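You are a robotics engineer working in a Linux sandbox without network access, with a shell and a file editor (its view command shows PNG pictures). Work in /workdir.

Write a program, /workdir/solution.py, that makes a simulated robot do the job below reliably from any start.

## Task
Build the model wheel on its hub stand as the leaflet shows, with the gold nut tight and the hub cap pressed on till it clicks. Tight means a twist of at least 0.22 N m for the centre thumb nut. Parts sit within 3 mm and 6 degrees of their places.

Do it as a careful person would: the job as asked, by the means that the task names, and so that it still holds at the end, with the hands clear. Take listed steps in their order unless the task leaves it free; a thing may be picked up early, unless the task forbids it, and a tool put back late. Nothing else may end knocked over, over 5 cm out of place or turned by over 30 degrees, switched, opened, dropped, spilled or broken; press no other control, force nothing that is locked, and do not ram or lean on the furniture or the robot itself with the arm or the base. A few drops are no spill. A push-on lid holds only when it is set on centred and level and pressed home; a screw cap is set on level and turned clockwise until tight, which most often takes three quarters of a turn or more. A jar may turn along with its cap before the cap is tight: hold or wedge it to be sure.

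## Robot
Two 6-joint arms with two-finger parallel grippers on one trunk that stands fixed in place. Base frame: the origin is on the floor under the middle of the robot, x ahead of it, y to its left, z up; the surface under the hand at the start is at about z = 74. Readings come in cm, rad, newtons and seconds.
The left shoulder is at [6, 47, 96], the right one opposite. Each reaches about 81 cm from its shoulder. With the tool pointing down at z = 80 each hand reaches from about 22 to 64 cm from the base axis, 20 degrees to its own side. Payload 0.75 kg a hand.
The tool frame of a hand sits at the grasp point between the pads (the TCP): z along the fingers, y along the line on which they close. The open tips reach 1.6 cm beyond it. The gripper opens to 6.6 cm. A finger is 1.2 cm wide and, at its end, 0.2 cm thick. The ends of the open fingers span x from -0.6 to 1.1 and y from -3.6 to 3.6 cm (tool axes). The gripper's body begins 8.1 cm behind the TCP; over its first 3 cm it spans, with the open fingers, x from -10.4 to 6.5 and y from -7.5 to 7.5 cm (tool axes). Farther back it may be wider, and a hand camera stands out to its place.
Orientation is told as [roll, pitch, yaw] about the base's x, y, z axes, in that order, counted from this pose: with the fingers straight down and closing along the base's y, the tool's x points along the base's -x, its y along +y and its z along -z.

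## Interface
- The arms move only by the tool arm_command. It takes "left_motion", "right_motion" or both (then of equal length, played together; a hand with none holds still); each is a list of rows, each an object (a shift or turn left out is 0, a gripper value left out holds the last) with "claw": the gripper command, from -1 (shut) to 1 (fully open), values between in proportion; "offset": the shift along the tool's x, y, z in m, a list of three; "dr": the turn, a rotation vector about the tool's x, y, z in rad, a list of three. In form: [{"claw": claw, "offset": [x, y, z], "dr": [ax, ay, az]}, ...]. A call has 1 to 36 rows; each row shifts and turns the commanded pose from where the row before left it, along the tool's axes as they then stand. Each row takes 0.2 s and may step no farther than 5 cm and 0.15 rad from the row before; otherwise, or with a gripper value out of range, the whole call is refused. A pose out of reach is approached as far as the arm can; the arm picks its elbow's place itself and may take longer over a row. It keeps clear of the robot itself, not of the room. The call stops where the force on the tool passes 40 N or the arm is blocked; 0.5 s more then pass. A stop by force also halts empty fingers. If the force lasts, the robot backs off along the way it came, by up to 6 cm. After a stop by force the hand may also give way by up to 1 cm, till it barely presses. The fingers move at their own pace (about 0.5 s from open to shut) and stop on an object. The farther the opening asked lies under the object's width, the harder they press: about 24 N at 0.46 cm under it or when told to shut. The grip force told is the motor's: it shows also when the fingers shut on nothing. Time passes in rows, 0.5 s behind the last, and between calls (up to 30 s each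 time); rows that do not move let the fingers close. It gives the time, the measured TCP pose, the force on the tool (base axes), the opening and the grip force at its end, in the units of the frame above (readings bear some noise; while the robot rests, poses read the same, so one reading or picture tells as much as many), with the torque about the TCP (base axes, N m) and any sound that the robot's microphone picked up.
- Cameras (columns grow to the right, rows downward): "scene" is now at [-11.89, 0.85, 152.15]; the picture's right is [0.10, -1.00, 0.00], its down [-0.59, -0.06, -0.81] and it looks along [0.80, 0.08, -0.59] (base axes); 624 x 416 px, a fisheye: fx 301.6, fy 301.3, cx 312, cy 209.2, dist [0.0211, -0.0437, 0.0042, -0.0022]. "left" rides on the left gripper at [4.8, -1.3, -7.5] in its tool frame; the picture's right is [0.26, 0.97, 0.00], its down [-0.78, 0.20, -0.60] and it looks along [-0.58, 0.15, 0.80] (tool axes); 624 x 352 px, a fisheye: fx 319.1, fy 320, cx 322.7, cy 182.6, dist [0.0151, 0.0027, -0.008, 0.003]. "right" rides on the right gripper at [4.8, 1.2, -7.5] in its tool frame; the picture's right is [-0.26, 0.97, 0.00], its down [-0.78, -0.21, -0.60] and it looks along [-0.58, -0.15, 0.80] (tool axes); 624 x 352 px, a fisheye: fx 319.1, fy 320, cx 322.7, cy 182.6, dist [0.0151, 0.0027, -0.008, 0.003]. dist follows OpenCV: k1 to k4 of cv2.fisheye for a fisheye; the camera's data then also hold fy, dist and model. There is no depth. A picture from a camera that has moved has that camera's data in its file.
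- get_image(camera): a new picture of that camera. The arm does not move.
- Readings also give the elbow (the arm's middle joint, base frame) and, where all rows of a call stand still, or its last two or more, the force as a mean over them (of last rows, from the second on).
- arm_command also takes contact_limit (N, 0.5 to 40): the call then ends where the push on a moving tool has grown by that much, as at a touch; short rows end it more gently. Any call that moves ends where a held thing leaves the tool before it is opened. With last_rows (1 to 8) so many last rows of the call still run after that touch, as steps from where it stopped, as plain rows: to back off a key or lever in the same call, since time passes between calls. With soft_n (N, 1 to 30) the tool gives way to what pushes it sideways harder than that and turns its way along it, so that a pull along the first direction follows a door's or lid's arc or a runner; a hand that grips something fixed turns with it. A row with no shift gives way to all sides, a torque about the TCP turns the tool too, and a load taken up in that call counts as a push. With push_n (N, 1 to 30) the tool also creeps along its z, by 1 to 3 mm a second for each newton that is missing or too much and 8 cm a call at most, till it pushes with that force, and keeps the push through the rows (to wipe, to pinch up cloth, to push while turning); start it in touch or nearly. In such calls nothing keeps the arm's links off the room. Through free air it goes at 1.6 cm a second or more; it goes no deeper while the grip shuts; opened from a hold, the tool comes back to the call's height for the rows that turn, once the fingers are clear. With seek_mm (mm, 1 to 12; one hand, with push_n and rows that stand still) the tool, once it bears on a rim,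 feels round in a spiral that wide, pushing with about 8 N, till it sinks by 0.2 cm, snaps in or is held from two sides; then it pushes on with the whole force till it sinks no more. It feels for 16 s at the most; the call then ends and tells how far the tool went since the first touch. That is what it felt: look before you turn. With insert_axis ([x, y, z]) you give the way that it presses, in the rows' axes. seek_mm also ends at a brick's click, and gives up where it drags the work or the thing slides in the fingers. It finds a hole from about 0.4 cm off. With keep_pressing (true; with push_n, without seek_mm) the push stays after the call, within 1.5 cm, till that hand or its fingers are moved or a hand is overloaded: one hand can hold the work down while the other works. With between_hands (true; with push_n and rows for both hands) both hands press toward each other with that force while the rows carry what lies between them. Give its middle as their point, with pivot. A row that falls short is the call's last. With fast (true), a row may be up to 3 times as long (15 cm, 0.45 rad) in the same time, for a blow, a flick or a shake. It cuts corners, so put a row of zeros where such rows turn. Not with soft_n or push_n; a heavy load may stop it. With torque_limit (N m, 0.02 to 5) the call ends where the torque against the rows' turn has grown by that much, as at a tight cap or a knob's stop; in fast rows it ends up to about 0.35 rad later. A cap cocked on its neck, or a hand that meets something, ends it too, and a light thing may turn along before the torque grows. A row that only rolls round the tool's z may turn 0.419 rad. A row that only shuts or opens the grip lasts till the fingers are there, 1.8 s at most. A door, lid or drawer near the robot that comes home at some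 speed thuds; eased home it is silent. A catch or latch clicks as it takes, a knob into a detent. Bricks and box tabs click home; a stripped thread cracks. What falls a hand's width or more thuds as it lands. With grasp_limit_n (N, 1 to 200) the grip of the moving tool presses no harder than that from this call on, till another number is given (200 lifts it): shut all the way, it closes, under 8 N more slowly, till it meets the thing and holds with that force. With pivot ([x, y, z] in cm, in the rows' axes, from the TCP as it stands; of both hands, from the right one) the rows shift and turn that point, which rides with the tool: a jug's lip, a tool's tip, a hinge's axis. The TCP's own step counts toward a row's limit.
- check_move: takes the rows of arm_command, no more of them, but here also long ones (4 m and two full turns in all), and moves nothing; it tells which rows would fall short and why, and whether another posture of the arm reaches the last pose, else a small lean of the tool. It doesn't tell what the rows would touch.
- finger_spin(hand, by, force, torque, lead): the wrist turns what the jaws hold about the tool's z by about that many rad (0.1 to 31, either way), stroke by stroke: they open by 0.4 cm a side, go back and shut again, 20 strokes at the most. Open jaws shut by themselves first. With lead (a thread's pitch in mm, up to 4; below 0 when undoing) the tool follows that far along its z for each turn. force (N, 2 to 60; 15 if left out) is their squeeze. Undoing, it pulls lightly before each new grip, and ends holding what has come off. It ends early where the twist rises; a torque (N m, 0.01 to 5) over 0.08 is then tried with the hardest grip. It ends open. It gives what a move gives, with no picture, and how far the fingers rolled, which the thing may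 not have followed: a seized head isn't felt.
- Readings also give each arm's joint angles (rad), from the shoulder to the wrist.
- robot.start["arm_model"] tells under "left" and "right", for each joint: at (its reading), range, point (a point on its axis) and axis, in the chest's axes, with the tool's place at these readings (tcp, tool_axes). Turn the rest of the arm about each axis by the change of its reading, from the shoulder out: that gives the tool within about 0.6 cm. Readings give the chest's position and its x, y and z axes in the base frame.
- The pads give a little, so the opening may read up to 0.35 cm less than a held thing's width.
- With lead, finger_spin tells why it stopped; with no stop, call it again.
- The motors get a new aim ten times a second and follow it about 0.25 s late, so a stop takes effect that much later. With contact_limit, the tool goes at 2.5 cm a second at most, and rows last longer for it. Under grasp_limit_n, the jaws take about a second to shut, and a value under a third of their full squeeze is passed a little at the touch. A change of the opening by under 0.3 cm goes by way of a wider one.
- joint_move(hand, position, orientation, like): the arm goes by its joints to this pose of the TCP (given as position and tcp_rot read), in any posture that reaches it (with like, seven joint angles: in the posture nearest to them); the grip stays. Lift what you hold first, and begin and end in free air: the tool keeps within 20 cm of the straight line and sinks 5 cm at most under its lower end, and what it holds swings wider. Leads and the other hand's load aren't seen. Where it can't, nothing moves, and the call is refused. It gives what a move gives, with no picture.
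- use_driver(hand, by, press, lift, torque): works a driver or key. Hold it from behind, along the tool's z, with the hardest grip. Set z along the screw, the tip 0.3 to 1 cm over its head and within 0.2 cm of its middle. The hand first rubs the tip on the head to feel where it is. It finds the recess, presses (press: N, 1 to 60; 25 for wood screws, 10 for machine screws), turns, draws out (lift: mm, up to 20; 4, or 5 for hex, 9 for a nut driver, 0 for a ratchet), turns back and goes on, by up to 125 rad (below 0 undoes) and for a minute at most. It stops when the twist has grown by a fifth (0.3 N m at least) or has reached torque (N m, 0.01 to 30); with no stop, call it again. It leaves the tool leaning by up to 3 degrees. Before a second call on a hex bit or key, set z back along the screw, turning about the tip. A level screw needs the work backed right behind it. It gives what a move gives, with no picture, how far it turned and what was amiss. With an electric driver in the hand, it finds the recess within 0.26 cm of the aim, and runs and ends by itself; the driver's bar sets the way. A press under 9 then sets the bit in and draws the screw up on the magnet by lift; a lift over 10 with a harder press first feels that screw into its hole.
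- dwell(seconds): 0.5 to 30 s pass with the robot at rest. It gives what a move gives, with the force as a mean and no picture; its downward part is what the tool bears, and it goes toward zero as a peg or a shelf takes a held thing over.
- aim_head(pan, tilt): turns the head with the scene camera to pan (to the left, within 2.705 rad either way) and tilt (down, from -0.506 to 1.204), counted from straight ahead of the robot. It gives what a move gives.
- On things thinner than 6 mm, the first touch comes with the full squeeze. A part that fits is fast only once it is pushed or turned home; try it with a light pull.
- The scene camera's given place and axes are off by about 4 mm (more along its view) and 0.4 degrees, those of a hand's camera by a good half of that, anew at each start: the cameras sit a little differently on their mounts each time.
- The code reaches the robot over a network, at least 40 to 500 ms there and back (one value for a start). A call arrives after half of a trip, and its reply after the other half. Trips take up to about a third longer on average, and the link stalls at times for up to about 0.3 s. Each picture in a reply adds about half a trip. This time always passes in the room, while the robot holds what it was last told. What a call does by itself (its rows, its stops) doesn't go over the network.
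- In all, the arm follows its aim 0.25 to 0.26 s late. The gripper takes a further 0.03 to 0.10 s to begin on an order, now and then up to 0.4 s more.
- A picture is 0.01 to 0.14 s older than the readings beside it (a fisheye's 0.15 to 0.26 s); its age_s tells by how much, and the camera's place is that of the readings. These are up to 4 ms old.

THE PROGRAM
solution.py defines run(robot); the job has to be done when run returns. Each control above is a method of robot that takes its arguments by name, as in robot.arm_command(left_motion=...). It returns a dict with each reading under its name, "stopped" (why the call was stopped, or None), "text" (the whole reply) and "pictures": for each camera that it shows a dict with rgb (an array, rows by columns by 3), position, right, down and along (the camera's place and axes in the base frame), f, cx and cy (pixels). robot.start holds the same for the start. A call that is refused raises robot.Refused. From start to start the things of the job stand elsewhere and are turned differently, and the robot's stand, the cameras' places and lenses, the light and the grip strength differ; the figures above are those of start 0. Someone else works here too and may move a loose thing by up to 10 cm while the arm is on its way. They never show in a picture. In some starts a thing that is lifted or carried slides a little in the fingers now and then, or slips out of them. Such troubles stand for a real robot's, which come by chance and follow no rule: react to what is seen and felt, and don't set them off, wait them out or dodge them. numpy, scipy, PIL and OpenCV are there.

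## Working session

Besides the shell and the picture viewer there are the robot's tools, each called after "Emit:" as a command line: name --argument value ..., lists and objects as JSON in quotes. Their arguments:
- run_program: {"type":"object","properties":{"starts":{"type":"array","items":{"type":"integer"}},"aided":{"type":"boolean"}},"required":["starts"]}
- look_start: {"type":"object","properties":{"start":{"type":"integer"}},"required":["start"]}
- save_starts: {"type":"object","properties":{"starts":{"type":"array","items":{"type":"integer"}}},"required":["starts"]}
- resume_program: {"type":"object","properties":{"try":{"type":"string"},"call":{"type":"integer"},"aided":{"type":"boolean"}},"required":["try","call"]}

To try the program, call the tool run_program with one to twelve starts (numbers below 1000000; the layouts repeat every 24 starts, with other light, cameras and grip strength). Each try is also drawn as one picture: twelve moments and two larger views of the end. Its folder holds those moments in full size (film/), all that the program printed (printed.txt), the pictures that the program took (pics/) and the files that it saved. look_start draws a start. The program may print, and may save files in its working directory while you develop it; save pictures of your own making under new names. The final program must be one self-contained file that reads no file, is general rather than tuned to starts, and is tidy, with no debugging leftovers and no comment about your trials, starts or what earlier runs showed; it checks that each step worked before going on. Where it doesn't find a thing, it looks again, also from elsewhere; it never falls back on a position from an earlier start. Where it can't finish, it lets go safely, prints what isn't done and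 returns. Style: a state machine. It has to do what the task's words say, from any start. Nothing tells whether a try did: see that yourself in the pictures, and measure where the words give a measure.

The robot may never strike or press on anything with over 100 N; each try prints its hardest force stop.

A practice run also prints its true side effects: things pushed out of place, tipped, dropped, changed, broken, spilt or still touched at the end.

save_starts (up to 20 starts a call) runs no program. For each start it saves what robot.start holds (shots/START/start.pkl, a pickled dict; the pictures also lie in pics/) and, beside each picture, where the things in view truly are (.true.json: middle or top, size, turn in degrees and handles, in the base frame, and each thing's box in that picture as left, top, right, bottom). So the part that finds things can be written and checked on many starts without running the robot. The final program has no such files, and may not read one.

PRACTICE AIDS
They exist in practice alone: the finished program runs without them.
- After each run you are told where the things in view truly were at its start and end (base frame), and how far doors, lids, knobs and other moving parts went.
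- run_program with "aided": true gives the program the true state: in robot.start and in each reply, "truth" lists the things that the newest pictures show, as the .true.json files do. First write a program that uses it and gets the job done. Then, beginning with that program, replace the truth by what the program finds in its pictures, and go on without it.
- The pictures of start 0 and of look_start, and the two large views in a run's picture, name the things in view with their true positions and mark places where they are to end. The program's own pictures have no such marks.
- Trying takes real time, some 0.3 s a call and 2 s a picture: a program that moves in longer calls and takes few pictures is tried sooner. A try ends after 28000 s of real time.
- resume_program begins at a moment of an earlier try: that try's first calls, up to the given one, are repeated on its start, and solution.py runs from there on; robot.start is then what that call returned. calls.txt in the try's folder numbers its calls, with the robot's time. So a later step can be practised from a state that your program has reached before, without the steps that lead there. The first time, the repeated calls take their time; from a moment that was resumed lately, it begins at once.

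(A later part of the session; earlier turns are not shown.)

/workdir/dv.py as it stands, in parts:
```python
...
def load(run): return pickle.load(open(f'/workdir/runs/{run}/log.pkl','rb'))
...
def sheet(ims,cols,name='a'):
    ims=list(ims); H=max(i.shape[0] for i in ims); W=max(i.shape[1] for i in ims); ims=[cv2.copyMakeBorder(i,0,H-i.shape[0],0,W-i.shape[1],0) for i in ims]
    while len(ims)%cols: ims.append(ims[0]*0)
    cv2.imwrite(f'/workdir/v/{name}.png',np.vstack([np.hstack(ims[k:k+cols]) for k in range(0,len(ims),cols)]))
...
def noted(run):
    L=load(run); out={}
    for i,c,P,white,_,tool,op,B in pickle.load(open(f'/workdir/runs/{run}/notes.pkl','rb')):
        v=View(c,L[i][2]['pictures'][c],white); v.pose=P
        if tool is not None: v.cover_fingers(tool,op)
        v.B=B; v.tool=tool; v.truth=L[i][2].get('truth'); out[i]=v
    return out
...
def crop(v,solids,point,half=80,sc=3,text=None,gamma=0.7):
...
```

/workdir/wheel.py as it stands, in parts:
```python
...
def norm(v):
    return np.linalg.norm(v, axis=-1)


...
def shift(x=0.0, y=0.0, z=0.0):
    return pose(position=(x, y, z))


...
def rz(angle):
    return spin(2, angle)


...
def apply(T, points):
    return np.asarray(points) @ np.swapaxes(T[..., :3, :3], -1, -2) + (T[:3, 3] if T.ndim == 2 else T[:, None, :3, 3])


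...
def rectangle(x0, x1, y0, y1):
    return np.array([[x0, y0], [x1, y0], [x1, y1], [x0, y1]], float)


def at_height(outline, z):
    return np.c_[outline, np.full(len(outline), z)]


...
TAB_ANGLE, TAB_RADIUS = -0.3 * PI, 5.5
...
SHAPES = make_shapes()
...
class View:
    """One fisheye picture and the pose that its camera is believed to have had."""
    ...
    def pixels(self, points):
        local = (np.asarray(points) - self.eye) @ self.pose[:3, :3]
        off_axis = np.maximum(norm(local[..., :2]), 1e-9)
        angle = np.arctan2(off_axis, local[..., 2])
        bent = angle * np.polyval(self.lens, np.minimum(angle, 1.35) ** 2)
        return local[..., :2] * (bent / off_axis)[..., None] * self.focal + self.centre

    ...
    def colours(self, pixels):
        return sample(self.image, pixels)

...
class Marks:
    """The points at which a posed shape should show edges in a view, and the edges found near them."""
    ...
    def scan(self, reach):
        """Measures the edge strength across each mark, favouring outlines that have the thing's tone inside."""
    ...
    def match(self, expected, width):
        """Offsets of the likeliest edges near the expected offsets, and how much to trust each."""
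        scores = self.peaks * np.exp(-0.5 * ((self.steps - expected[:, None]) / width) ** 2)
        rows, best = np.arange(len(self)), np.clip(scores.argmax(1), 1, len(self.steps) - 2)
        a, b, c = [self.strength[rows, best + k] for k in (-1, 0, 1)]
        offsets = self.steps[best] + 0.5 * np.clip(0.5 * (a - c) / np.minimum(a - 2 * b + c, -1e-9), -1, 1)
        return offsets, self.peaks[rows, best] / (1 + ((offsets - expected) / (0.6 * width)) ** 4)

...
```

```bash
cd /workdir; sed -n 331,600p src/g_job.py; cat dv.py lg.sh ed.py
```

```text
        arm = self.use(plan.hand)

        def tool(back=0.0):
            return skewed(world.pose(self.name) @ plan.grasp, plan.skew) @ shift(z=-back)

        roomy = gaps(world, tool(HOVER)[None], hand_points(MAX_OPENING)).min() > 0.6
        arm.travel(tool(HOVER), MAX_OPENING if roomy else plan.opening)
        self.look(sigmas(0.08, 0.5))
        if self.body.seen < FAIR_MATCH or np.isinf(crowding(world, tool()[None], plan.opening, (), self.planner.leeway + 0.2)):
            self.body.sure = False
            raise Trouble(f"the {self.body.kind} doesn't lie as it did")
        arm.line(tool(1.5), opening=plan.opening)
        for _ in range(2):
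            arm.line(tool(), 3, touching=True)
            miss = norm(apply(arm.tool, PAD) - apply(tool(), PAD))
            if not 0.1 < miss < 0.4:
                break
        if miss > 0.4:
            self.body.sure = False
            raise Trouble(f"the fingers met something over the {self.body.kind}")
        arm.grip(0)
        self.held_width = arm.opening
        if abs(arm.opening - plan.width + 0.1) > 0.36:
            self.body.sure = False
            raise Trouble(f"the grip on the {self.body.kind} is {arm.opening:.1f} cm wide")
        pinch = inverse(arm.tool) @ tool()
        middle = apply(pinch, PAD)
        centred = shift(y=-middle[1]) @ turned_about(middle, aligning(pinch[:3, 1], [0, 1, 0]), pinch)
        world.put(self.name, self.body.kind, arm.tool @ centred @ inverse(plan.grasp), np.zeros(6), plan.hand).sure = True
        world.loosen(self.name, sigmas([0.02, 0.03, 0.03], [0.08, 0.05, 0.08]) * (1 + 3 * abs(plan.skew)), plan.grasp @ shift(*PAD))
        if plan.final and self.engaged():
            self.plan = plan._replace(target=self.misfit(self.name)[0])
            return self.fit
        return self.carry

    def carry(self):
        """Takes the part to just over its target, and changes the target if the part has slid too far for it."""
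        world, arm, plan = self.world, self.arm, self.plan
        leave = self.lifted()
        world.latched &= self.body.kind != "cap"
        for _ in range(2):
            above = self.over_seat(clear_height(self.body.kind)) if plan.final else self.carrying_to(shift(z=1.5) @ plan.target)
            arm.travel(above, leave=leave)
            self.check_load()
            there = self.over_seat(self.seat.rest) if plan.final else self.carrying_to(plan.target)
            if np.isfinite(strain(world.postures(arm.hand, there)) + crowding(world, there[None], arm.opening, [self.name], 0.25)):
                return self.fit if plan.final else self.set_down
            leave, plan = None, self.planner.as_held(plan, plan.final)
            if not np.isfinite(plan.cost):
                break
            self.plan = plan
        raise Trouble(f"the {self.body.kind} sits badly in the fingers")

    def set_down(self):
        arm = self.arm
        arm.line(self.carrying_to(shift(z=0.5) @ self.plan.target))
        arm.line(self.carrying_to(shift(z=-0.15) @ self.plan.target), 3, touching=True)
        arm.relax()
        self.let_go("mat")
        shape = self.body.shape
        upright = shift(*self.world.middle(self.name)[:2], MAT_Z) @ aligning(self.plan.target[:3, 2], UP) @ pose(self.plan.target[:3, :3])
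        self.world.put(self.name, self.body.kind, upright @ shift(*-shape.middle[:2]), sigmas(0.03 if shape.radius > 4 else 0.15, 0.35), "mat")
        return self.choose

    def fit(self):
        """Lowers the part onto its seat. Where it catches, it is lifted, looked at and tried a little to one side."""
        arm, seat, kind = self.arm, self.seat, self.body.kind
        bottom = seat.rest - (0.0 if kind == "tyre" else 0.4)
        for tries, nudge in enumerate(NUDGES, 1):
            if self.lowered():
                break
            if self.offset()[2] < seat.entry + 0.6:
                arm.line(shift(z=seat.entry + 1.0 - self.offset()[2]) @ arm.tool)
            arm.line(self.over_seat(seat.entry + 0.7, nudge), 4)
            self.check_load()
            for height in seat.entry + np.array([0.45, 0.35, 0.25]):
                arm.line(self.over_seat(height, nudge), 3)
                if norm(self.offset()[:2] - nudge) < 0.05:
                    break
            while height > bottom and self.offset()[2] < height + 0.45:
                height = max(height - 0.9, bottom)
                arm.line(self.over_seat(height, nudge), 2.5, touching=True)
            if tries == len(NUDGES) and not self.lowered():
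                arm.push(8, 3, seek_mm=3)
            self.jostle()
            self.check_load()
        if not self.lowered():
            raise Trouble(f"the {kind} doesn't go home")
        return self.press if kind == "cap" else self.release

    def screw(self):
        """Brings the hand that can best turn the nut over it; a snug nut needs only a short stroke."""
        self.stroke = best_stroke(self.world, 1.3 if self.snug else 4.5)
        if np.isinf(self.stroke.cost):
            raise Trouble("no way to turn the nut")
        self.use(self.stroke.hand).travel(self.at_nut(self.first_flats()) @ shift(z=-2.0), NUT_OPENING)
        return self.take_nut

    def take_nut(self):
        """Takes the nut by two flats at the beginning of a stroke."""
        arm = self.arm
        self.strokes += 1
        self.look(sigmas([0.02, 0.02, 0.15], [0.03, 0.03, 0.3]))
        if self.strokes > MOST_STROKES or not self.engaged() or self.body.seen < 0.25 and self.body.shown > 30:
            self.body.sure = False
            raise Trouble("the nut doesn't go down its thread")
        goal = self.at_nut(self.first_flats())
        for _ in range(4):
            if norm(apply(goal, PAD) - apply(arm.tool, PAD)) > 0.15 or angle_between(goal[:3, 1], arm.tool[:3, 1]) > 0.05:
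                arm.line(goal, 4)
        arm.grip(0)
        self.held_width = arm.opening
        if abs(arm.opening - 3.35) > 0.3:
            raise Trouble(f"the grip on the nut is {arm.opening:.1f} cm wide")
        return self.tighten if self.snug else self.turn_nut

    def turn_nut(self):
        """Turns the nut by one stroke, or until it resists, and takes the open hand back."""
        arm, start = self.arm, self.hand_turn()
        try:
            self.swing([self.about_axle(angle, THREAD_LEAD * angle / (2 * PI) - 0.15) @ arm.tool
                        for angle in np.linspace(0, self.stroke.last - start, 30)], touching=True, torque_limit=0.15)
        except Stopped:
            if not any(word in str(arm.reply["stopped"]) for word in ("torque", "held thing")):
                raise
            self.snug = self.height < 0.55
        self.leave_nut(start)
        if self.snug:
            arm.line(arm.tool @ shift(z=-2.0))
            return self.screw
        turns = np.linspace(self.hand_turn(), self.first_flats(), 30)
        self.swing([self.at_nut(turn, 0.35 * ease(k / 5)) for k, turn in enumerate(turns)])
        return self.take_nut

    def tighten(self):
        """Builds up the twist in small steps, reading it at rest, until it is enough or the fingers slide round."""
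        arm, start, twist = self.arm, self.hand_turn(), 0.0
        for _ in range(12):
            arm.strain_toward(self.about_axle(-min(0.02 + 0.6 * (TIGHTENING - twist), 0.1)) @ arm.tool)
            twist = max(twist, arm.resistance())
            if twist > TIGHTENING or arm.opening > self.held_width + 0.05 or self.hand_turn() < self.stroke.last:
                break
        self.leave_nut(start)
        self.snug = twist > 0.12
        arm.line(arm.tool @ shift(z=-HOVER))
        self.look(sigmas([0.02, 0.02, 0.15], [0.03, 0.03, 0.3]))
        if twist < TIGHT:
            return self.screw
        if self.height > 0.45:
            self.snug = False
            raise Trouble("the nut binds before it is down")
        self.twist = twist
        return self.accept

    def press(self):
        """Presses the held cap on, ever harder, until it clicks."""
        for force in (9, 13, 19, 26):
            if not self.world.latched:
                self.arm.push(force, 8)
                self.jostle(force / 5)
        return self.release

    def tamp(self):
        """Presses a part that stands proud home with the shut fingertips, at its highest place."""
        world, kind = self.world, self.body.kind
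        rim = apply(world.pose(self.name), at_height(polygon(8.1, 24), 3.4) if kind == "tyre" else [[0, 0, 1.57]])
        spot = rim[rim[:, 2].argmax()]
        turns = (rz(ANY_TURN)[:, None] @ ry(np.radians(np.arange(-45, 46, 7.5)))).reshape(-1, 4, 4)
        tools = shift(*spot) @ turns @ FINGERS_DOWN @ shift(*-FINGERTIP)
        costs = {hand: judged(effort(world, hand, tools) + 4 * (1 + tools[:, 2, 2]), 40,
                              lambda i, _: crowding(world, shift(z=0.4) @ tools[i], 0, [self.name])) for hand in HANDS}
        hand = min(HANDS, key=lambda h: costs[h].min())
        if np.isinf(costs[hand].min()):
            raise Trouble(f"no way to press on the {kind}")
        arm, grip = self.use(hand), inverse(world.pose(self.name)) @ tools[costs[hand].argmin()]
        arm.travel(world.pose(self.name) @ grip @ shift(z=-HOVER), MAX_OPENING)
        self.look()
        arm.line(shift(z=1.0) @ world.pose(self.name) @ grip, opening=0)
        arm.line(world.pose(self.name) @ grip, 3, touching=True)
        for force in (12,) if kind == "tyre" else (12, 19, 28):
            if kind == "tyre" or not world.latched:
                arm.push(force, 12)
                self.jostle(force / 5)
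        arm.line(shift(z=2.5) @ arm.tool)
        self.plan = NO_PLAN._replace(target=self.misfit(self.name)[0])
        return self.verify

    def release(self):
        self.arm.relax()
        self.plan = self.plan._replace(target=self.misfit(self.name)[0])
        self.let_go(self.seat.base)
        self.jostle()
        return self.screw if self.body.kind == "nut" else self.verify

    def verify(self):
        """Sees whether the part sits on its seat now, from up to three sides."""
        world, kind, views = self.world, self.body.kind, []
        play = 0.13 if kind in ("tyre", "insert", "caliper") else 0.05
        for _ in range(3):
            world.put(self.name, kind, world.pose(self.seat.base) @ self.plan.target,
                      sigmas([0.008, 0.008, 0.03], [play, play, 0.05]), self.seat.base).sure = True
            self.face_part(views)
            views.append(self.look(sigmas([0.8 / (self.body.shape.radius + 4)] * 3, [0.25, 0.25, 0.7])))
            if self.seated() and (self.body.seen > FAIR_MATCH or kind == "cap"):
                return self.accept
        self.body.sure = self.body.seen > FAIR_MATCH
        raise Trouble(f"the {kind} isn't home")

    def accept(self):
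        self.world.attach(self.name, self.seat.base)
        self.built.append(self.name)
        self.searches = 0
        return self.choose

    def review(self):
        """Looks the finished wheel over from two sides, and takes up again what is no longer in its place."""
        world, views = self.world, []
        self.reviews += 1
        doubtful = {name for name in self.built if world.bodies[name].kind in ("tyre", "insert", "cap")}
        while doubtful and len(views) < 2:
            self.go_and_face(apply(world.pose("stand"), 6 * UP), 24, views, self.built + ["stand"])
            views.append(self.look())
            doubtful = {name for name in doubtful if world.bodies[name].seen < 0.35}
        for name in doubtful:
            self.built.remove(name)
            world.bodies[name].sure = False
        return self.choose if doubtful else self.finish

    def recover(self):
        """Gets the hand clear after a setback; a part that it still holds is put down to be taken afresh."""
        world, arm = self.world, self.arm
        if arm is None:
            return self.choose if "mat" in world.bodies else self.search
        if arm.load:
            arm.grip(0)
            if not self.holding():
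                self.forget_part()
                self.searches = 0
            elif self.body.kind in ("nut", "cap") and self.engaged() and self.height < self.seat.rest + 0.45:
                return self.release
            else:
                plan = self.planner.as_held(self.plan, False)
                if not np.isfinite(plan.cost):
                    raise Trouble(f"no place to put the {self.body.kind} down")
                self.plan = plan
                return self.carry
        if gaps(world, arm.tool[None], hand_points(arm.opening)).min() < 1.5:
            if arm.reply[arm.hand + "_finger_force"] > 5:
                arm.grip(arm.opening + 0.8)
            arm.line(arm.tool @ shift(z=-HOVER))
        return self.choose

    def finish(self):
        """Lets go of anything still held as low as it can, takes the hands away and reports."""
        for arm in sorted(self.arms.values(), key=lambda arm: arm is not self.arm):
            if arm.load:
                with suppress(Trouble, self.robot.Refused):
                    arm.push(3, 36)
                    self.let_go("mat")
            with suppress(Trouble, self.robot.Refused):
                self.park(arm)
        if self.remaining():
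            print("Not done:", ", ".join(self.remaining()))
        else:
            print(f"The wheel is built; the nut was tightened with {self.twist:.2f} N m and the cap clicked.")


def run(robot):
    Job(robot).run()
import os
os.environ.setdefault('OPENBLAS_NUM_THREADS','1')
import pickle, time, sys
from wheel import *
np.set_printoptions(precision=2,suppress=True,linewidth=200)
KIND={'brake disc':'disc','brake caliper':'caliper','wheel rim':'rim','model tyre':'tyre','spacer collar':'spacer','spoke insert':'insert','centre thumb nut':'nut','hub cap':'cap','hub stand':'stand','wheel board':'mat'}
def load(run): return pickle.load(open(f'/workdir/runs/{run}/log.pkl','rb'))
def truth_poses(truth):
    out={};k=0
    for t in truth:
        if t['name'] not in KIND: continue
        kind=name=KIND[t['name']]
        if kind=='insert': name=f'insert{k}'; k+=1
        out[name]=(kind,shift(*t['centre'])@rz(np.radians(t['yaw']+(90 if kind=='mat' else 0)))@shift(z=-t['size'][2]/2),t['tilt'])
    return out
def overlay(view,solids,sc=2,flip=True,text=None):
    im=cv2.resize(view.image[:,:,::-1].astype(np.uint8),None,fx=sc,fy=sc,interpolation=cv2.INTER_CUBIC)
    c,_=cv2.findContours(cv2.resize(view.covered,None,fx=sc,fy=sc),cv2.RETR_LIST,cv2.CHAIN_APPROX_NONE); cv2.drawContours(im,c,-1,(255,0,255),1)
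    for k,(sh,T) in enumerate(solids):
        m=Marks(view,sh,T,[s for j,s in enumerate(solids) if j!=k])
        if not len(m): continue
        for p,s in zip((m.pixels+.5)*sc-.5,m.scan(3).support()): cv2.circle(im,(int(p[0]*16),int(p[1]*16)),12,(0,255,255) if s>0.4 else (0,0,255),-1,shift=4)
    if flip and view.camera!='scene': im=im[::-1,::-1].copy()
    if text: cv2.putText(im,text,(5,18),0,0.6,(0,255,255),2)
    return im
def sheet(ims,cols,name='a'):
    ims=list(ims); H=max(i.shape[0] for i in ims); W=max(i.shape[1] for i in ims); ims=[cv2.copyMakeBorder(i,0,H-i.shape[0],0,W-i.shape[1],0) for i in ims]
    while len(ims)%cols: ims.append(ims[0]*0)
    cv2.imwrite(f'/workdir/v/{name}.png',np.vstack([np.hstack(ims[k:k+cols]) for k in range(0,len(ims),cols)]))
def merged(*truths):
    out=[]
    for tr in truths:
        for t in tr:
            if 'centre' in t and not any(o['name']==t['name'] and (t['name']!='spoke insert' or norm(np.subtract(o['centre'],t['centre']))<1.2) for o in out): out.append(t)
    return out
def noted(run):
    L=load(run); out={}
    for i,c,P,white,_,tool,op,B in pickle.load(open(f'/workdir/runs/{run}/notes.pkl','rb')):
        v=View(c,L[i][2]['pictures'][c],white); v.pose=P
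        if tool is not None: v.cover_fingers(tool,op)
        v.B=B; v.tool=tool; v.truth=L[i][2].get('truth'); out[i]=v
    return out
def show(run,ids,sc=1.5,cols=2,marks=True,name='a'):
    V=noted(run); sheet([overlay(V[i],[(SHAPES[k],T) for k,T,_,_ in V[i].B.values()] if marks else [],sc,text=str(i)) for i in ids],cols,name)
def crop(v,solids,point,half=80,sc=3,text=None,gamma=0.7):
    img=v.image; v.image=np.clip((img/255)**gamma*255,0,255); vv=v.image; v.image=img
    im=cv2.resize(vv[:,:,::-1].astype(np.uint8),None,fx=sc,fy=sc,interpolation=cv2.INTER_CUBIC)
    for k,(sh,T) in enumerate(solids):
        m=Marks(v,sh,T,[s for j,s in enumerate(solids) if j!=k],spacing=5)
        if not len(m): continue
        for p,s in zip((m.pixels+.5)*sc-.5,m.scan(3).support()): cv2.circle(im,(int(p[0]*16),int(p[1]*16)),14,(0,255,0) if s>0.4 else (0,0,255),-1,shift=4)
    c=((v.pixels(point)+.5)*sc).astype(int); H=half*sc; im=cv2.copyMakeBorder(im,H,H,H,H,0); c=np.clip(c,0,v.size*sc); im=im[c[1]:c[1]+2*H,c[0]:c[0]+2*H]
    if v.camera!='scene': im=im[::-1,::-1].copy()
    if text: cv2.putText(im,text,(5,18),0,0.6,(0,255,255),2)
    return im
def plot(x,y,c=None,size=(330,330),text=''):
    im=np.full((size[1],size[0],3),255,np.uint8); x,y=np.asarray(x,float),np.asarray(y,float)
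    (x0,x1),(y0,y1)=np.percentile(x,[0.3,99.7]),np.percentile(y,[0.3,99.7]); fx=lambda v:int(10+(v-x0)/(x1-x0+1e-9)*(size[0]-20)); fy=lambda v:int(size[1]-10-(v-y0)/(y1-y0+1e-9)*(size[1]-40))
    cv2.line(im,(fx(0),0),(fx(0),size[1]),(200,200,200)); cv2.line(im,(0,fy(0)),(size[0],fy(0)),(200,200,200))
    for k in range(len(x)): cv2.circle(im,(fx(x[k]),fy(y[k])),1,(0,0,0) if c is None else [(255,0,0),(0,0,255),(0,160,0),(0,160,200)][int(c[k])],-1)
    cv2.putText(im,'%s x %.3g..%.3g y %.3g..%.3g'%(text,x0,x1,y0,y1),(3,14),0,0.42,(0,0,0),1); cv2.rectangle(im,(0,0),size,(0,0,0)); return im
#!/bin/bash
# lg.sh run from to [all]
awk -v a=$2 -v b=$3 '{n=$1; sub("#","",n); if(n+0>=a && n+0<=b) print}' /workdir/runs/$1/dev.txt | sed 's/cpu.*//; s/; the commanded pose.*//; s/  */ /g; s/\[ /[/g' | if [ "$4" = all ]; then cat; else grep -v " look \| rec "; fi | grep -v "stops so far" | cut -c1-170
def sub(f,a,b,n=1):
    s=open(f).read(); assert s.count(a)==n,(f,a,s.count(a)); open(f,'w').write(s.replace(a,b))
def between(f,a,b,new):
    s=open(f).read(); i=s.index(a); j=s.index(b,i); open(f,'w').write(s[:i]+new+s[j:])
A,B,C,D,E,F,G=['src/'+n+'.py' for n in('a_base','b_vision','c_world','d_plan','e_arm','f_find','g_job')]
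```

```bash
cd /workdir; ls runs | tail -30; grep -h "robot's body\|meet" runs/012*/dev.txt | head -20; cat y4.py st.py y1.py
```

```text
008_start30
008_start31
008_start32
008_start33
008_start34
008_start35
009_start18
009_start23
009_start8
010_start0
010_start10
010_start11
010_start6
010_start8
010_start9
011_start8
012_start36
012_start37
012_start38
012_start39
012_start40
012_start41
012_start42
012_start43
012_start44
012_start45
012_start46
012_start47
013_start0
013_start1
   #519 right hand out of reach, approached as far as the arm can: row 8 (row 8: the arm would meet the robot's body; short by 1.2 cm and 0.087 rad)
   #520 right hand out of reach, approached as far as the arm can: row 3 (row 3: the arm would meet the robot's body; short by 0.2 cm and 0.07 rad)
   #582 right hand out of reach, approached as far as the arm can: row 10 (row 10: the arm would meet the robot's body; short by 0.7 cm and 0.017 rad)
   #583 right hand out of reach, approached as far as the arm can: row 1 (row 1: the arm would meet the robot's body; short by 0.5 cm and 0.07 rad)
   #616 right hand out of reach, approached as far as the arm can: row 27 (row 27: the arm would meet the robot's body; short by 1.3 cm and 0.052 rad)
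   #617 right hand out of reach, approached as far as the arm can: row 1 (row 1: the arm would meet the robot's body; short by 0.3 cm and 0.035 rad)
   #618 right hand out of reach, approached as far as the arm can: row 1 (row 1: the arm would meet the robot's body; short by 0.4 cm and 0.052 rad)
   #619 right hand out of reach, approached as far as the arm can: row 2 (row 2: the arm would meet the robot's body; short by 0.3 cm and 0.07 rad)
   #620 right hand out of reach, approached as far as the arm can: row 5 (row 5: the arm would meet the robot's body; short by 0.5 cm and 0.087 rad)
   #621 right hand out of reach, approached as far as the arm can: row 6 (row 6: the arm would meet the robot's body; short by 0.5 cm and 0.035 rad)
   #622 right hand out of reach, approached as far as the arm can: row 1 (row 1: the arm would meet the robot's body; short by 0.5 cm and 0.07 rad)
   #623 right hand out of reach, approached as far as the arm can: row 1 (row 1: the arm would meet the robot's body; short by 0.2 cm and 0.07 rad)
   #624 right hand out of reach, approached as far as the arm can: row 7 (row 7: the arm would meet the robot's body; short by 0.1 cm and 0.122 rad)
   #404 right hand out of reach, approached as far as the arm can: row 15 (row 15: the arm would meet the robot's body; short by 0.5 cm and 0.052 rad)
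   #405 right hand out of reach, approached as far as the arm can: row 2 (row 2: the arm would meet the robot's body; short by 0.3 cm and 0.07 rad)
   #457 right hand out of reach, approached as far as the arm can: row 11 (row 11: the arm would meet the robot's body; short by 1.2 cm and 0.017 rad)
   #458 right hand out of reach, approached as far as the arm can: row 4 (row 4: the arm would meet the robot's body; short by 1.1 cm and 0.122 rad)
   #459 right hand out of reach, approached as far as the arm can: row 1 (row 1: the arm would meet the robot's body; short by 0.3 cm and 0.052 rad)
   #460 right hand out of reach, approached as far as the arm can: row 3 (row 3: the arm would meet the robot's body; short by 0.2 cm and 0.07 rad)
   #461 right hand out of reach, approached as far as the arm can: row 2 (row 2: the arm would meet the robot's body; short by 0.4 cm and 0.052 rad)
# believed vs true offset of the held part from its seat, at each look in fit
from dv import *
import re,glob
run=sys.argv[1]; rows=[]
for d in sorted(glob.glob(f'runs/{run}_start*')):
    r=d.split('/')[1]; L=load(r); N=pickle.load(open(d+'/notes.pkl','rb')); last=(0,''); spans=[]
    for l in open(d+'/dev.txt'):
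        w=l.split()
        if not l[0].isdigit() or len(w)<4 or w[2] in('look','rec','new','!!','twist'): continue
        if w[2]=='fit': spans.append((last[0],int(w[0]),' '.join(w[3:-2])))
        last=(int(w[0]),w[2])
    st=None
    for i,c,P,white,_,tool,op,B in N:
        tr=L[i][2].get('truth') or []
        for t in tr:
            if t['name']=='hub stand': st=t
        for a,b,name in spans:
            if a<i<=b and name in B and st:
                kind,T,seen,_=B[name]; S=B['stand'][1]; sh=SHAPES[kind]; m=apply(T,sh.middle)
                c_=[t for t in tr if KIND.get(t['name'])==kind]
                if not c_: continue
                t=min(c_,key=lambda t:norm(np.array(t['centre'])-m))
                axle=S[:3,3]+S[:3,2]*(m[2]-S[2,3]); bel=m-axle; tru=np.array(t['centre'])-st['centre']
                rows.append((r,a,i,kind,c,bel[:2],tru[:2],m[2]-S[2,3],t['centre'][2]-75.2,P,tool,np.array(st['centre']),st['yaw'],np.degrees(np.arctan2(S[1,0],S[0,0])),t['tilt'],np.degrees(angle_between(S[:3,2],UP)),B['stand'][2],seen))
pickle.dump(rows,open('fits.pkl','wb'))
from itertools import groupby
for (r,a),g in groupby(rows,key=lambda x:x[:2]):
    g=list(g); e=np.array([np.r_[x[5]-x[6],x[7]-x[8]] for x in g]); x=g[0]; Tt=x[10]
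    ex=unit(Tt[:2,0]); ey=np.array([ex[1],-ex[0]])
    print(r[-2:],a,x[3][:4],x[4][0],'n',len(g)//2,'err',e.mean(0),'tool xy',np.array([e.mean(0)[:2]@ex,e.mean(0)[:2]@ey]),'pitch %.0f'%np.degrees(angle_between(Tt[:3,2],-UP)),'stand tilt %.1f dyaw %.1f seen %.2f %.2f'%(x[15],wrap(x[13]-x[12],360),x[16],x[17]))
import sys,re,glob
from collections import defaultdict
run=sys.argv[1]
for d in sorted(glob.glob(f'runs/{run}_start*'),key=lambda x:int(x.split('start')[1])):
    last=(0,0); out=[]; T=defaultdict(float); looks=0
    for l in open(d+'/dev.txt'):
        w=l.split()
        if len(w)>2 and w[2]=='look': looks+=1
        if not l[0].isdigit() or len(w)<4 or w[2] in('look','rec','new','!!','twist'): continue
        i,t=int(w[0]),int(w[1]); T[w[2]]+=t-last[1]
        if w[2]=='fit': out.append('%s:%d'%(w[3][:3],looks//2))
        if w[2]=='verify' and looks>1: out.append('(v%d)'%looks)
        last=(i,t); looks=0
    print(d.split('start')[1],' '.join(out),'|',' '.join('%s %d'%(k[:7],v) for k,v in T.items() if v>60))
from dv import *
import dev
st=pickle.load(open('/tmp/d/3/states.pkl','rb'))
print([(a,b) for a,b,_ in st][:22])
for call in [a for a,b,_ in st if b=='prepare'][2:4]+[183]:
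    d=pickle.loads([x for x in st if x[0]==call][0][2]); w=d['world']
    for b in w.bodies.values(): b.shape=SHAPES[b.kind]
    n='insert0' if call!=183 else d['name']
    P=Planner(w,n,SEATS['insert'].turns)
    T=w.pose(n); print(n,w.middle(n),np.degrees(np.arctan2(T[1,0],T[0,0])))
    for h in HANDS:
        c,o,s=P.picking(h,0); print(call,h,np.isfinite(c).sum(),c.min(),np.isfinite(P.fits[h][0]).sum(),P.direct(h).cost)
    print(P.best().cost,P.aside().cost)
print({n:w.middle(n).round(1).tolist() for n in w.bodies})
```

```bash
cd /workdir; ./lg.sh 012_start46 0 60 all | head -50; grep -h "accept disc" runs/01[02]_*/dev.txt | sed 's/.*| //' | cut -c1-120; cat w10.py | head -30
```

```text
4 8 search None 
6 15 look stand [45.89 -3.99 79.38] seen 0.74 shown 336 tilt 0/0 err [-0.61 0.51 -0.02] dyaw -51
6 15 rec stand 0.79 flat
8 18 look stand [45.91 -4.19 79.38] seen 0.73 shown 370 tilt 0/0 err [-0.59 0.31 -0.02] dyaw -51
8 18 rec stand 0.77 flat
8 18 inspect stand stand [45.88 -4.19 79.38] seen 0.78 shown 368 tilt 0/0 err [-0.62 0.31 -0.02] dyaw 5 
11 28 look disc [62.36 16.73 75.8 ] seen 0.85 shown 254 tilt 0/0 err [-0.44 0.53 -0.2 ]
11 28 rec disc 0.85 flat
13 32 look disc [62.25 16.71 75.91] seen 0.82 shown 250 tilt 0/0 err [-0.55 0.51 -0.09]
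13 32 rec disc 0.84 flat
13 32 inspect disc disc [62.27 16.74 75.98] seen 0.82 shown 253 tilt 0/0 err [-0.53 0.54 -0.02] 
13 32 prepare disc left cost 0.5 final 1 open 6.6 skew 0.00 tilt 22 pitch 23 
15 37 look disc [62.33 16.78 75.98] seen 0.84 shown 214 tilt 0/0 err [-0.47 0.58 -0.02]
18 43 pick disc w 4.71 
20 46 look disc [45.52 -4.08 84.9 ] seen 0.67 shown 189 tilt 0/0 err [-0.48 0.42 0. ] off [-0.02 -0.45 6.76] 0 w 4.71 wheel 0.68/22
20 46 carry disc 
22 49 look disc [46.2 -3.93 81.83] seen 0.74 shown 176 tilt 0/0 err [-0.6 0.37 -0.07] off [-0.16 0.23 3.68] 0 w 4.71 wheel 0.56/96
31 64 look disc [45.99 -4.18 78.24] seen 0.80 shown 149 tilt 1/1 err [-0.61 0.42 0.04] off [0.03 -0.02 0.09] 1 w 4.71 wheel 0.54/237
31 64 fit disc 
34 69 release disc 
36 72 look disc [45.99 -4.15 78.22] seen 0.87 shown 203 tilt 0/0 err [-0.61 0.45 0.02] off [-0.02 -0.02 0.06] 0 w 6.60 wheel 0.72/500
36 72 verify disc 
36 72 accept disc disc [45.99 -4.15 78.22] seen 0.87 shown 203 tilt 0/0 err [-0.61 0.45 0.02] | stand [46.02 -4.17 79.39] seen 0.63 shown 297 tilt 0/0 err [-0.48 0.33 -0.
38 75 look caliper [49.19 12.68 76.39] seen 0.77 shown 112 tilt 2/0 err [-0.51 0.48 -0.01] dyaw -2
38 75 rec caliper 0.75 flat
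38 75 inspect caliper 5 caliper [49.18 12.68 76.34] seen 0.80 shown 116 tilt 0/0 err [-0.52 0.48 -0.06] dyaw -1 
38 75 prepare caliper 5 left cost 2.1 final 0 open 4.6 skew 0.00 tilt 0 pitch 0 
40 79 look caliper [49.17 12.68 76.34] seen 0.79 shown 136 tilt 0/0 err [-0.53 0.48 -0.06] dyaw -1
43 84 pick caliper 5 w 2.76 
45 89 look caliper [34.96 3.88 77.66] seen 0.81 shown 119 tilt 1/1 err [-0.54 0.48 -0.04] dyaw -1
45 89 carry caliper 5 
50 97 set_down caliper 5 
52 99 look caliper [35.17 3.38 76.44] seen 0.88 shown 101 tilt 1/0 err [-0.63 0.38 0.04] dyaw 0
52 99 rec caliper 0.81 flat
52 99 inspect caliper 5 caliper [35.22 3.39 76.35] seen 0.84 shown 106 tilt 0/0 err [-0.58 0.39 -0.05] dyaw -0 
52 99 prepare caliper 5 right cost 0.1 final 1 open 4.6 skew 0.00 tilt 8 pitch 8 
55 108 look caliper [35.27 3.36 76.35] seen 0.85 shown 155 tilt 0/0 err [-0.53 0.36 -0.05] dyaw 0
58 114 pick caliper 5 w 2.76 
60 116 look caliper [42.23 -7.49 79.58] seen 0.75 shown 120 tilt 1/1 err [-0.57 0.31 0.08] dyaw 0 off [0.07 -0.13 2.04] 1 w 2.76 wheel 0.62/353
60 116 carry caliper 5 
33 60 accept disc  cpu 0.0
33 70 accept disc  cpu 0.0
35 64 accept disc  cpu 0.0
35 71 accept disc  cpu 0.0
33 56 accept disc  cpu 0.0
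37 81 accept disc  cpu 0.0
stand [46.86 -4.48 79.4 ] seen 0.68 shown 330 tilt 0/0 err [0.16 0.22 0.  ] dyaw 0 cpu 0.0
stand [41.41  0.57 79.37] seen 0.64 shown 279 tilt 0/0 err [-0.09  0.07 -0.03] dyaw 0 cpu 0.0
stand [41.32  0.47 79.39] seen 0.78 shown 338 tilt 0/0 err [-0.18 -0.03 -0.01] dyaw -0 cpu 0.0
stand [41.68  0.26 79.39] seen 0.59 shown 308 tilt 0/0 err [ 0.18 -0.24 -0.01] dyaw -0 cpu 0.0
stand [42.14 -0.05 79.39] seen 0.63 shown 300 tilt 0/0 err [ 0.64 -0.55 -0.01] dyaw -1 cpu 0.0
stand [46.8  -4.17 79.39] seen 0.73 shown 337 tilt 0/0 err [ 0.3   0.33 -0.01] dyaw 1 cpu 0.0
stand [41.52  0.6  79.39] seen 0.63 shown 296 tilt 0/0 err [ 0.02  0.1  -0.01] dyaw 0 cpu 0.0
stand [46.39 -4.6  79.42] seen 0.67 shown 341 tilt 0/0 err [-0.21  0.    0.02] dyaw 0 cpu 0.0
stand [46.58 -4.44 79.39] seen 0.74 shown 259 tilt 0/0 err [ 0.08  0.16 -0.01] dyaw 1 cpu 0.0
stand [51.5   0.99 79.4 ] seen 0.72 shown 295 tilt 0/0 err [-0.    0.49 -0.  ] dyaw 1 cpu 0.0
stand [46.02 -4.17 79.39] seen 0.63 shown 297 tilt 0/0 err [-0.48  0.33 -0.01] dyaw 5 cpu 0.0
stand [41.75  0.35 79.4 ] seen 0.62 shown 309 tilt 0/0 err [ 0.25 -0.15  0.  ] dyaw -0 cpu 0.0
from dv import *
run=sys.argv[1]; V=noted(run); ims=[]; raw=[]
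for a in sys.argv[2:]:
    i,n=a.split(':'); v=V[int(i)]; k,T,_,_=v.B[n]; p=apply(T,SHAPES[k].middle); half=int(np.clip(v.focal[0]*5/norm(p-v.eye),40,120)); sc=max(1,round(160/half))
    r=lambda im:cv2.resize(im,(320,320),interpolation=cv2.INTER_AREA)
    ims.append(r(crop(v,[(SHAPES[k],T)],p,half,sc+1,i))); raw.append(r(crop(v,[],p,half,sc+1,i)))
sheet(raw+ims,len(ims))
```

```bash
cd /workdir; cat > z1.py <<'E'
from dv import *
run=sys.argv[1]; V=noted(run); ims=[]
for i in map(int,sys.argv[2:]):
    v=V[i]; k,T,_,_=v.B['stand']; p=apply(T@rz(TAB_ANGLE),[5,0,1.5])
    ims.append(crop(v,[(SHAPES[k],T)],p,70,4,str(i)))
sheet(ims,min(3,len(ims)))
E
python z1.py 012_start46 8 36 60; cat replay.py | head -40
```

```text
# replays a logged run with the code that made it, and keeps the model before every look / recognition
import sys,os,importlib
from dv import *
import wheel
def pack(w):
    d=copy.copy(w.copy().__dict__); d['bodies']={n:{k:v for k,v in b.__dict__.items() if k!='shape'} for n,b in w.bodies.items()}
    return copy.deepcopy(d)
class Rep:
    class Refused(Exception): pass
    def __init__(s,L): s.L=L; s.i=0; s.start=L[0][2]
    def __getattr__(s,n):
        def call(**kw):
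            s.i+=1
            if s.i>=len(s.L) or s.L[s.i][0]!=n: raise SystemExit
            return s.L[s.i][2]
        return call
if __name__=='__main__':
    run=sys.argv[1]; L=load(run); rb=Rep(L); out=[]
    class J(Job):
        def advance(s,st): s.st=st.__name__; return super().advance(st)
        def look(s,doubt=None,frame=np.eye(4)):
            r=L[rb.i+1][2]; out.append(dict(what='look',run=run,i=rb.i+1,state=s.st,world=pack(s.world),name=s.name,doubt=doubt,frame=frame,hand=s.arm.hand,picture=r['pictures'][s.arm.hand],truth=r.get('truth'),built=list(s.built)))
            return super().look(doubt,frame)
    rec=wheel.recognise
    def recognise(w,views,name):
        out.append(dict(what='rec',run=run,i=rb.i,world=pack(w),name=name,views=[copy.copy(v.__dict__) for v in views],truth=L[rb.i][2].get('truth'))); return rec(w,views,name)
    wheel.recognise=recognise; wheel.print=lambda *a:None
    try: J(rb).run()
    except SystemExit: pass
    print(run,rb.i,len(L),len(out)); os.makedirs('bench',exist_ok=True); pickle.dump(out,open(f'bench/{run}.pkl','wb'))
```

View /workdir/v/a.png

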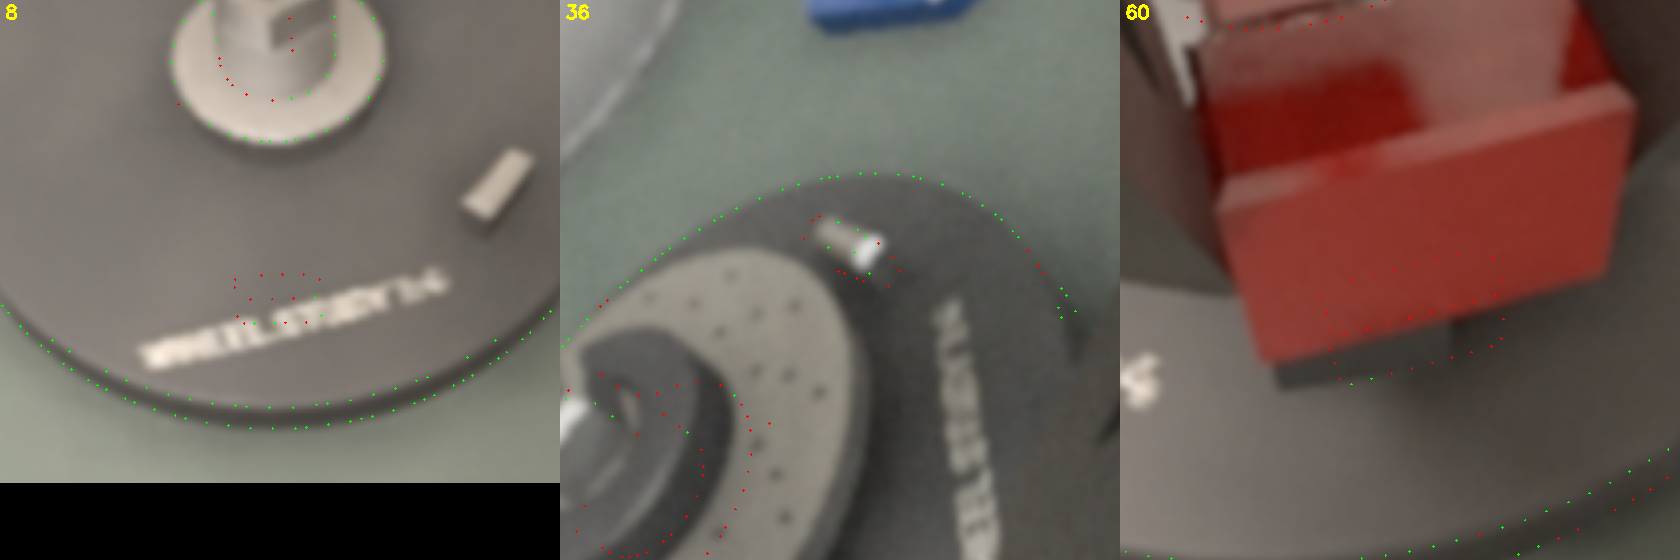

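```bash
cd /workdir; cat > z2.py <<'E'
# collect the stand's first views of all logged runs
from dv import *
import glob
out=[]
for d in sorted(glob.glob('runs/0*_start*')):
    r=d.split('/')[1]
    if not os.path.exists(d+'/notes.pkl') or not os.path.exists(d+'/dev.txt'): continue
    ids=[int(l.split()[0]) for l in open(d+'/dev.txt') if ' rec stand' in l][:2]
    if len(ids)<2: continue
    try: V=noted(r)
    except Exception as e: print(r,e); continue
    vs=[V[i] for i in ids if i in V]
    t=[t for v in vs for t in (v.truth or []) if t['name']=='hub stand']
    if len(vs)==2 and t: out.append((r,[v.__dict__ for v in vs],t[0])); print(r,ids,t[0]['yaw'])
pickle.dump(out,open('bench/stand.pkl','wb'))
E
python z2.py
```

```text
010_start0 [6, 8] -90.0
010_start10 [6, 8] -90.0
010_start11 [6, 8] -90.0
010_start6 [6, 8] -90.0
010_start8 [6, 8] -90.0
010_start9 [6, 8] -90.0
012_start36 [6, 8] -90.0
012_start37 [6, 8] -90.0
012_start38 [6, 8] -90.0
012_start39 [6, 8] -90.0
012_start40 [6, 8] -90.0
012_start41 [6, 8] -90.0
012_start42 [6, 8] -90.0
012_start43 [6, 8] -90.0
012_start44 [6, 8] -90.0
012_start45 [6, 8] -90.0
012_start46 [6, 8] -90.0
012_start47 [6, 8] -90.0
```

```bash
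cd /workdir; cat > z3.py <<'E'
from dv import *
D=pickle.load(open('bench/stand.pkl','rb')); sh=SHAPES['stand']; ims=[]
def mk(d):
    v=View.__new__(View); v.__dict__.update(d); return v
def tabscore(views,T):
    top=at_height(rectangle(TAB_RADIUS-0.12,TAB_RADIUS+0.12,-0.6,0.6),2.17)
    top=np.r_[top,at_height([[TAB_RADIUS,y] for y in(-.3,0,.3)],2.17)]
    ring=at_height([[TAB_RADIUS+x,y] for x,y in [(0,1.1),(0,-1.1),(.55,0),(-.55,0),(.55,.6),(.55,-.6),(-.55,.6),(-.55,-.6)]],2.17)
    s=0
    for v in views:
        a,b=[np.log(v.colours(v.pixels(apply(T@rz(TAB_ANGLE),p))).sum(-1)+30) for p in(top,ring)]
        s+=a.mean()-b.mean()
    return s
for r,vs,t in D:
    views=[mk(d) for d in vs]; T=views[-1].B['stand'][1]; T0=shift(*T[:3,3])@rz(np.radians(t['yaw']))
    an=np.arange(-180,180,2.0)
    def turn_score(turned):
        marks=[Marks(view,sh,turned,[]) for view in views]
        return sum(np.sum((m.scan(5).match(np.zeros(len(m)),3.0)[1]-0.3)[abs(m.gain[:,2])>0.15*norm(m.gain[:,3:])]) for m in marks if len(m))
    s=np.array([turn_score(T0@rz(np.radians(a))) for a in an]); b=np.array([tabscore(views,T0@rz(np.radians(a))) for a in an])
    far=abs(an)>12
    print(r,'edge best %.0f (%.1f vs %.1f)'%(an[s.argmax()],s.max(),s[far].max()),'bright best %.0f (%.2f vs %.2f)'%(an[b.argmax()],b.max(),b[far].max()))
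    ims.append(crop(views[0],[(sh,shift(*views[0].B['stand'][1][:3,3])@rz(np.radians(t['yaw'])))],apply(T0@rz(TAB_ANGLE),[5.5,0,2]),25,5,r[-2:]))
    ims.append(crop(views[1],[(sh,T0)],apply(T0@rz(TAB_ANGLE),[5.5,0,2]),25,5,r[-2:]))
sheet(ims[:24],6)
E
python z3.py
```

```text
010_start0 edge best 0 (179.4 vs 156.8) bright best 0 (1.49 vs 0.17)
010_start10 edge best 2 (195.4 vs 170.6) bright best 0 (1.77 vs 0.22)
010_start11 edge best 0 (178.8 vs 154.6) bright best 0 (1.71 vs 0.30)
010_start6 edge best -46 (117.6 vs 117.6) bright best 0 (1.47 vs 0.66)
010_start8 edge best 0 (167.0 vs 144.2) bright best 0 (1.51 vs 0.20)
010_start9 edge best 2 (177.3 vs 159.7) bright best 0 (1.58 vs 0.13)
012_start36 edge best 0 (139.0 vs 117.1) bright best -2 (1.43 vs 0.24)
012_start37 edge best 0 (185.9 vs 162.1) bright best 0 (1.49 vs 0.24)
012_start38 edge best 0 (126.8 vs 126.3) bright best 0 (0.91 vs 0.34)
012_start39 edge best 0 (147.7 vs 129.6) bright best 0 (1.42 vs 0.20)
012_start40 edge best 0 (162.9 vs 155.7) bright best 0 (1.39 vs 0.23)
012_start41 edge best 2 (151.2 vs 134.2) bright best 0 (1.42 vs 0.23)
012_start42 edge best 0 (175.1 vs 160.7) bright best 0 (1.46 vs 0.25)
012_start43 edge best 0 (144.4 vs 137.9) bright best 0 (1.62 vs 0.22)
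012_start44 edge best 2 (144.6 vs 122.8) bright best 0 (1.39 vs 0.20)
012_start45 edge best 2 (126.5 vs 122.5) bright best 2 (1.57 vs 0.64)
012_start46 edge best 0 (136.0 vs 112.7) bright best -2 (1.52 vs 0.29)
012_start47 edge best 0 (184.8 vs 151.7) bright best 0 (1.57 vs 0.18)
```

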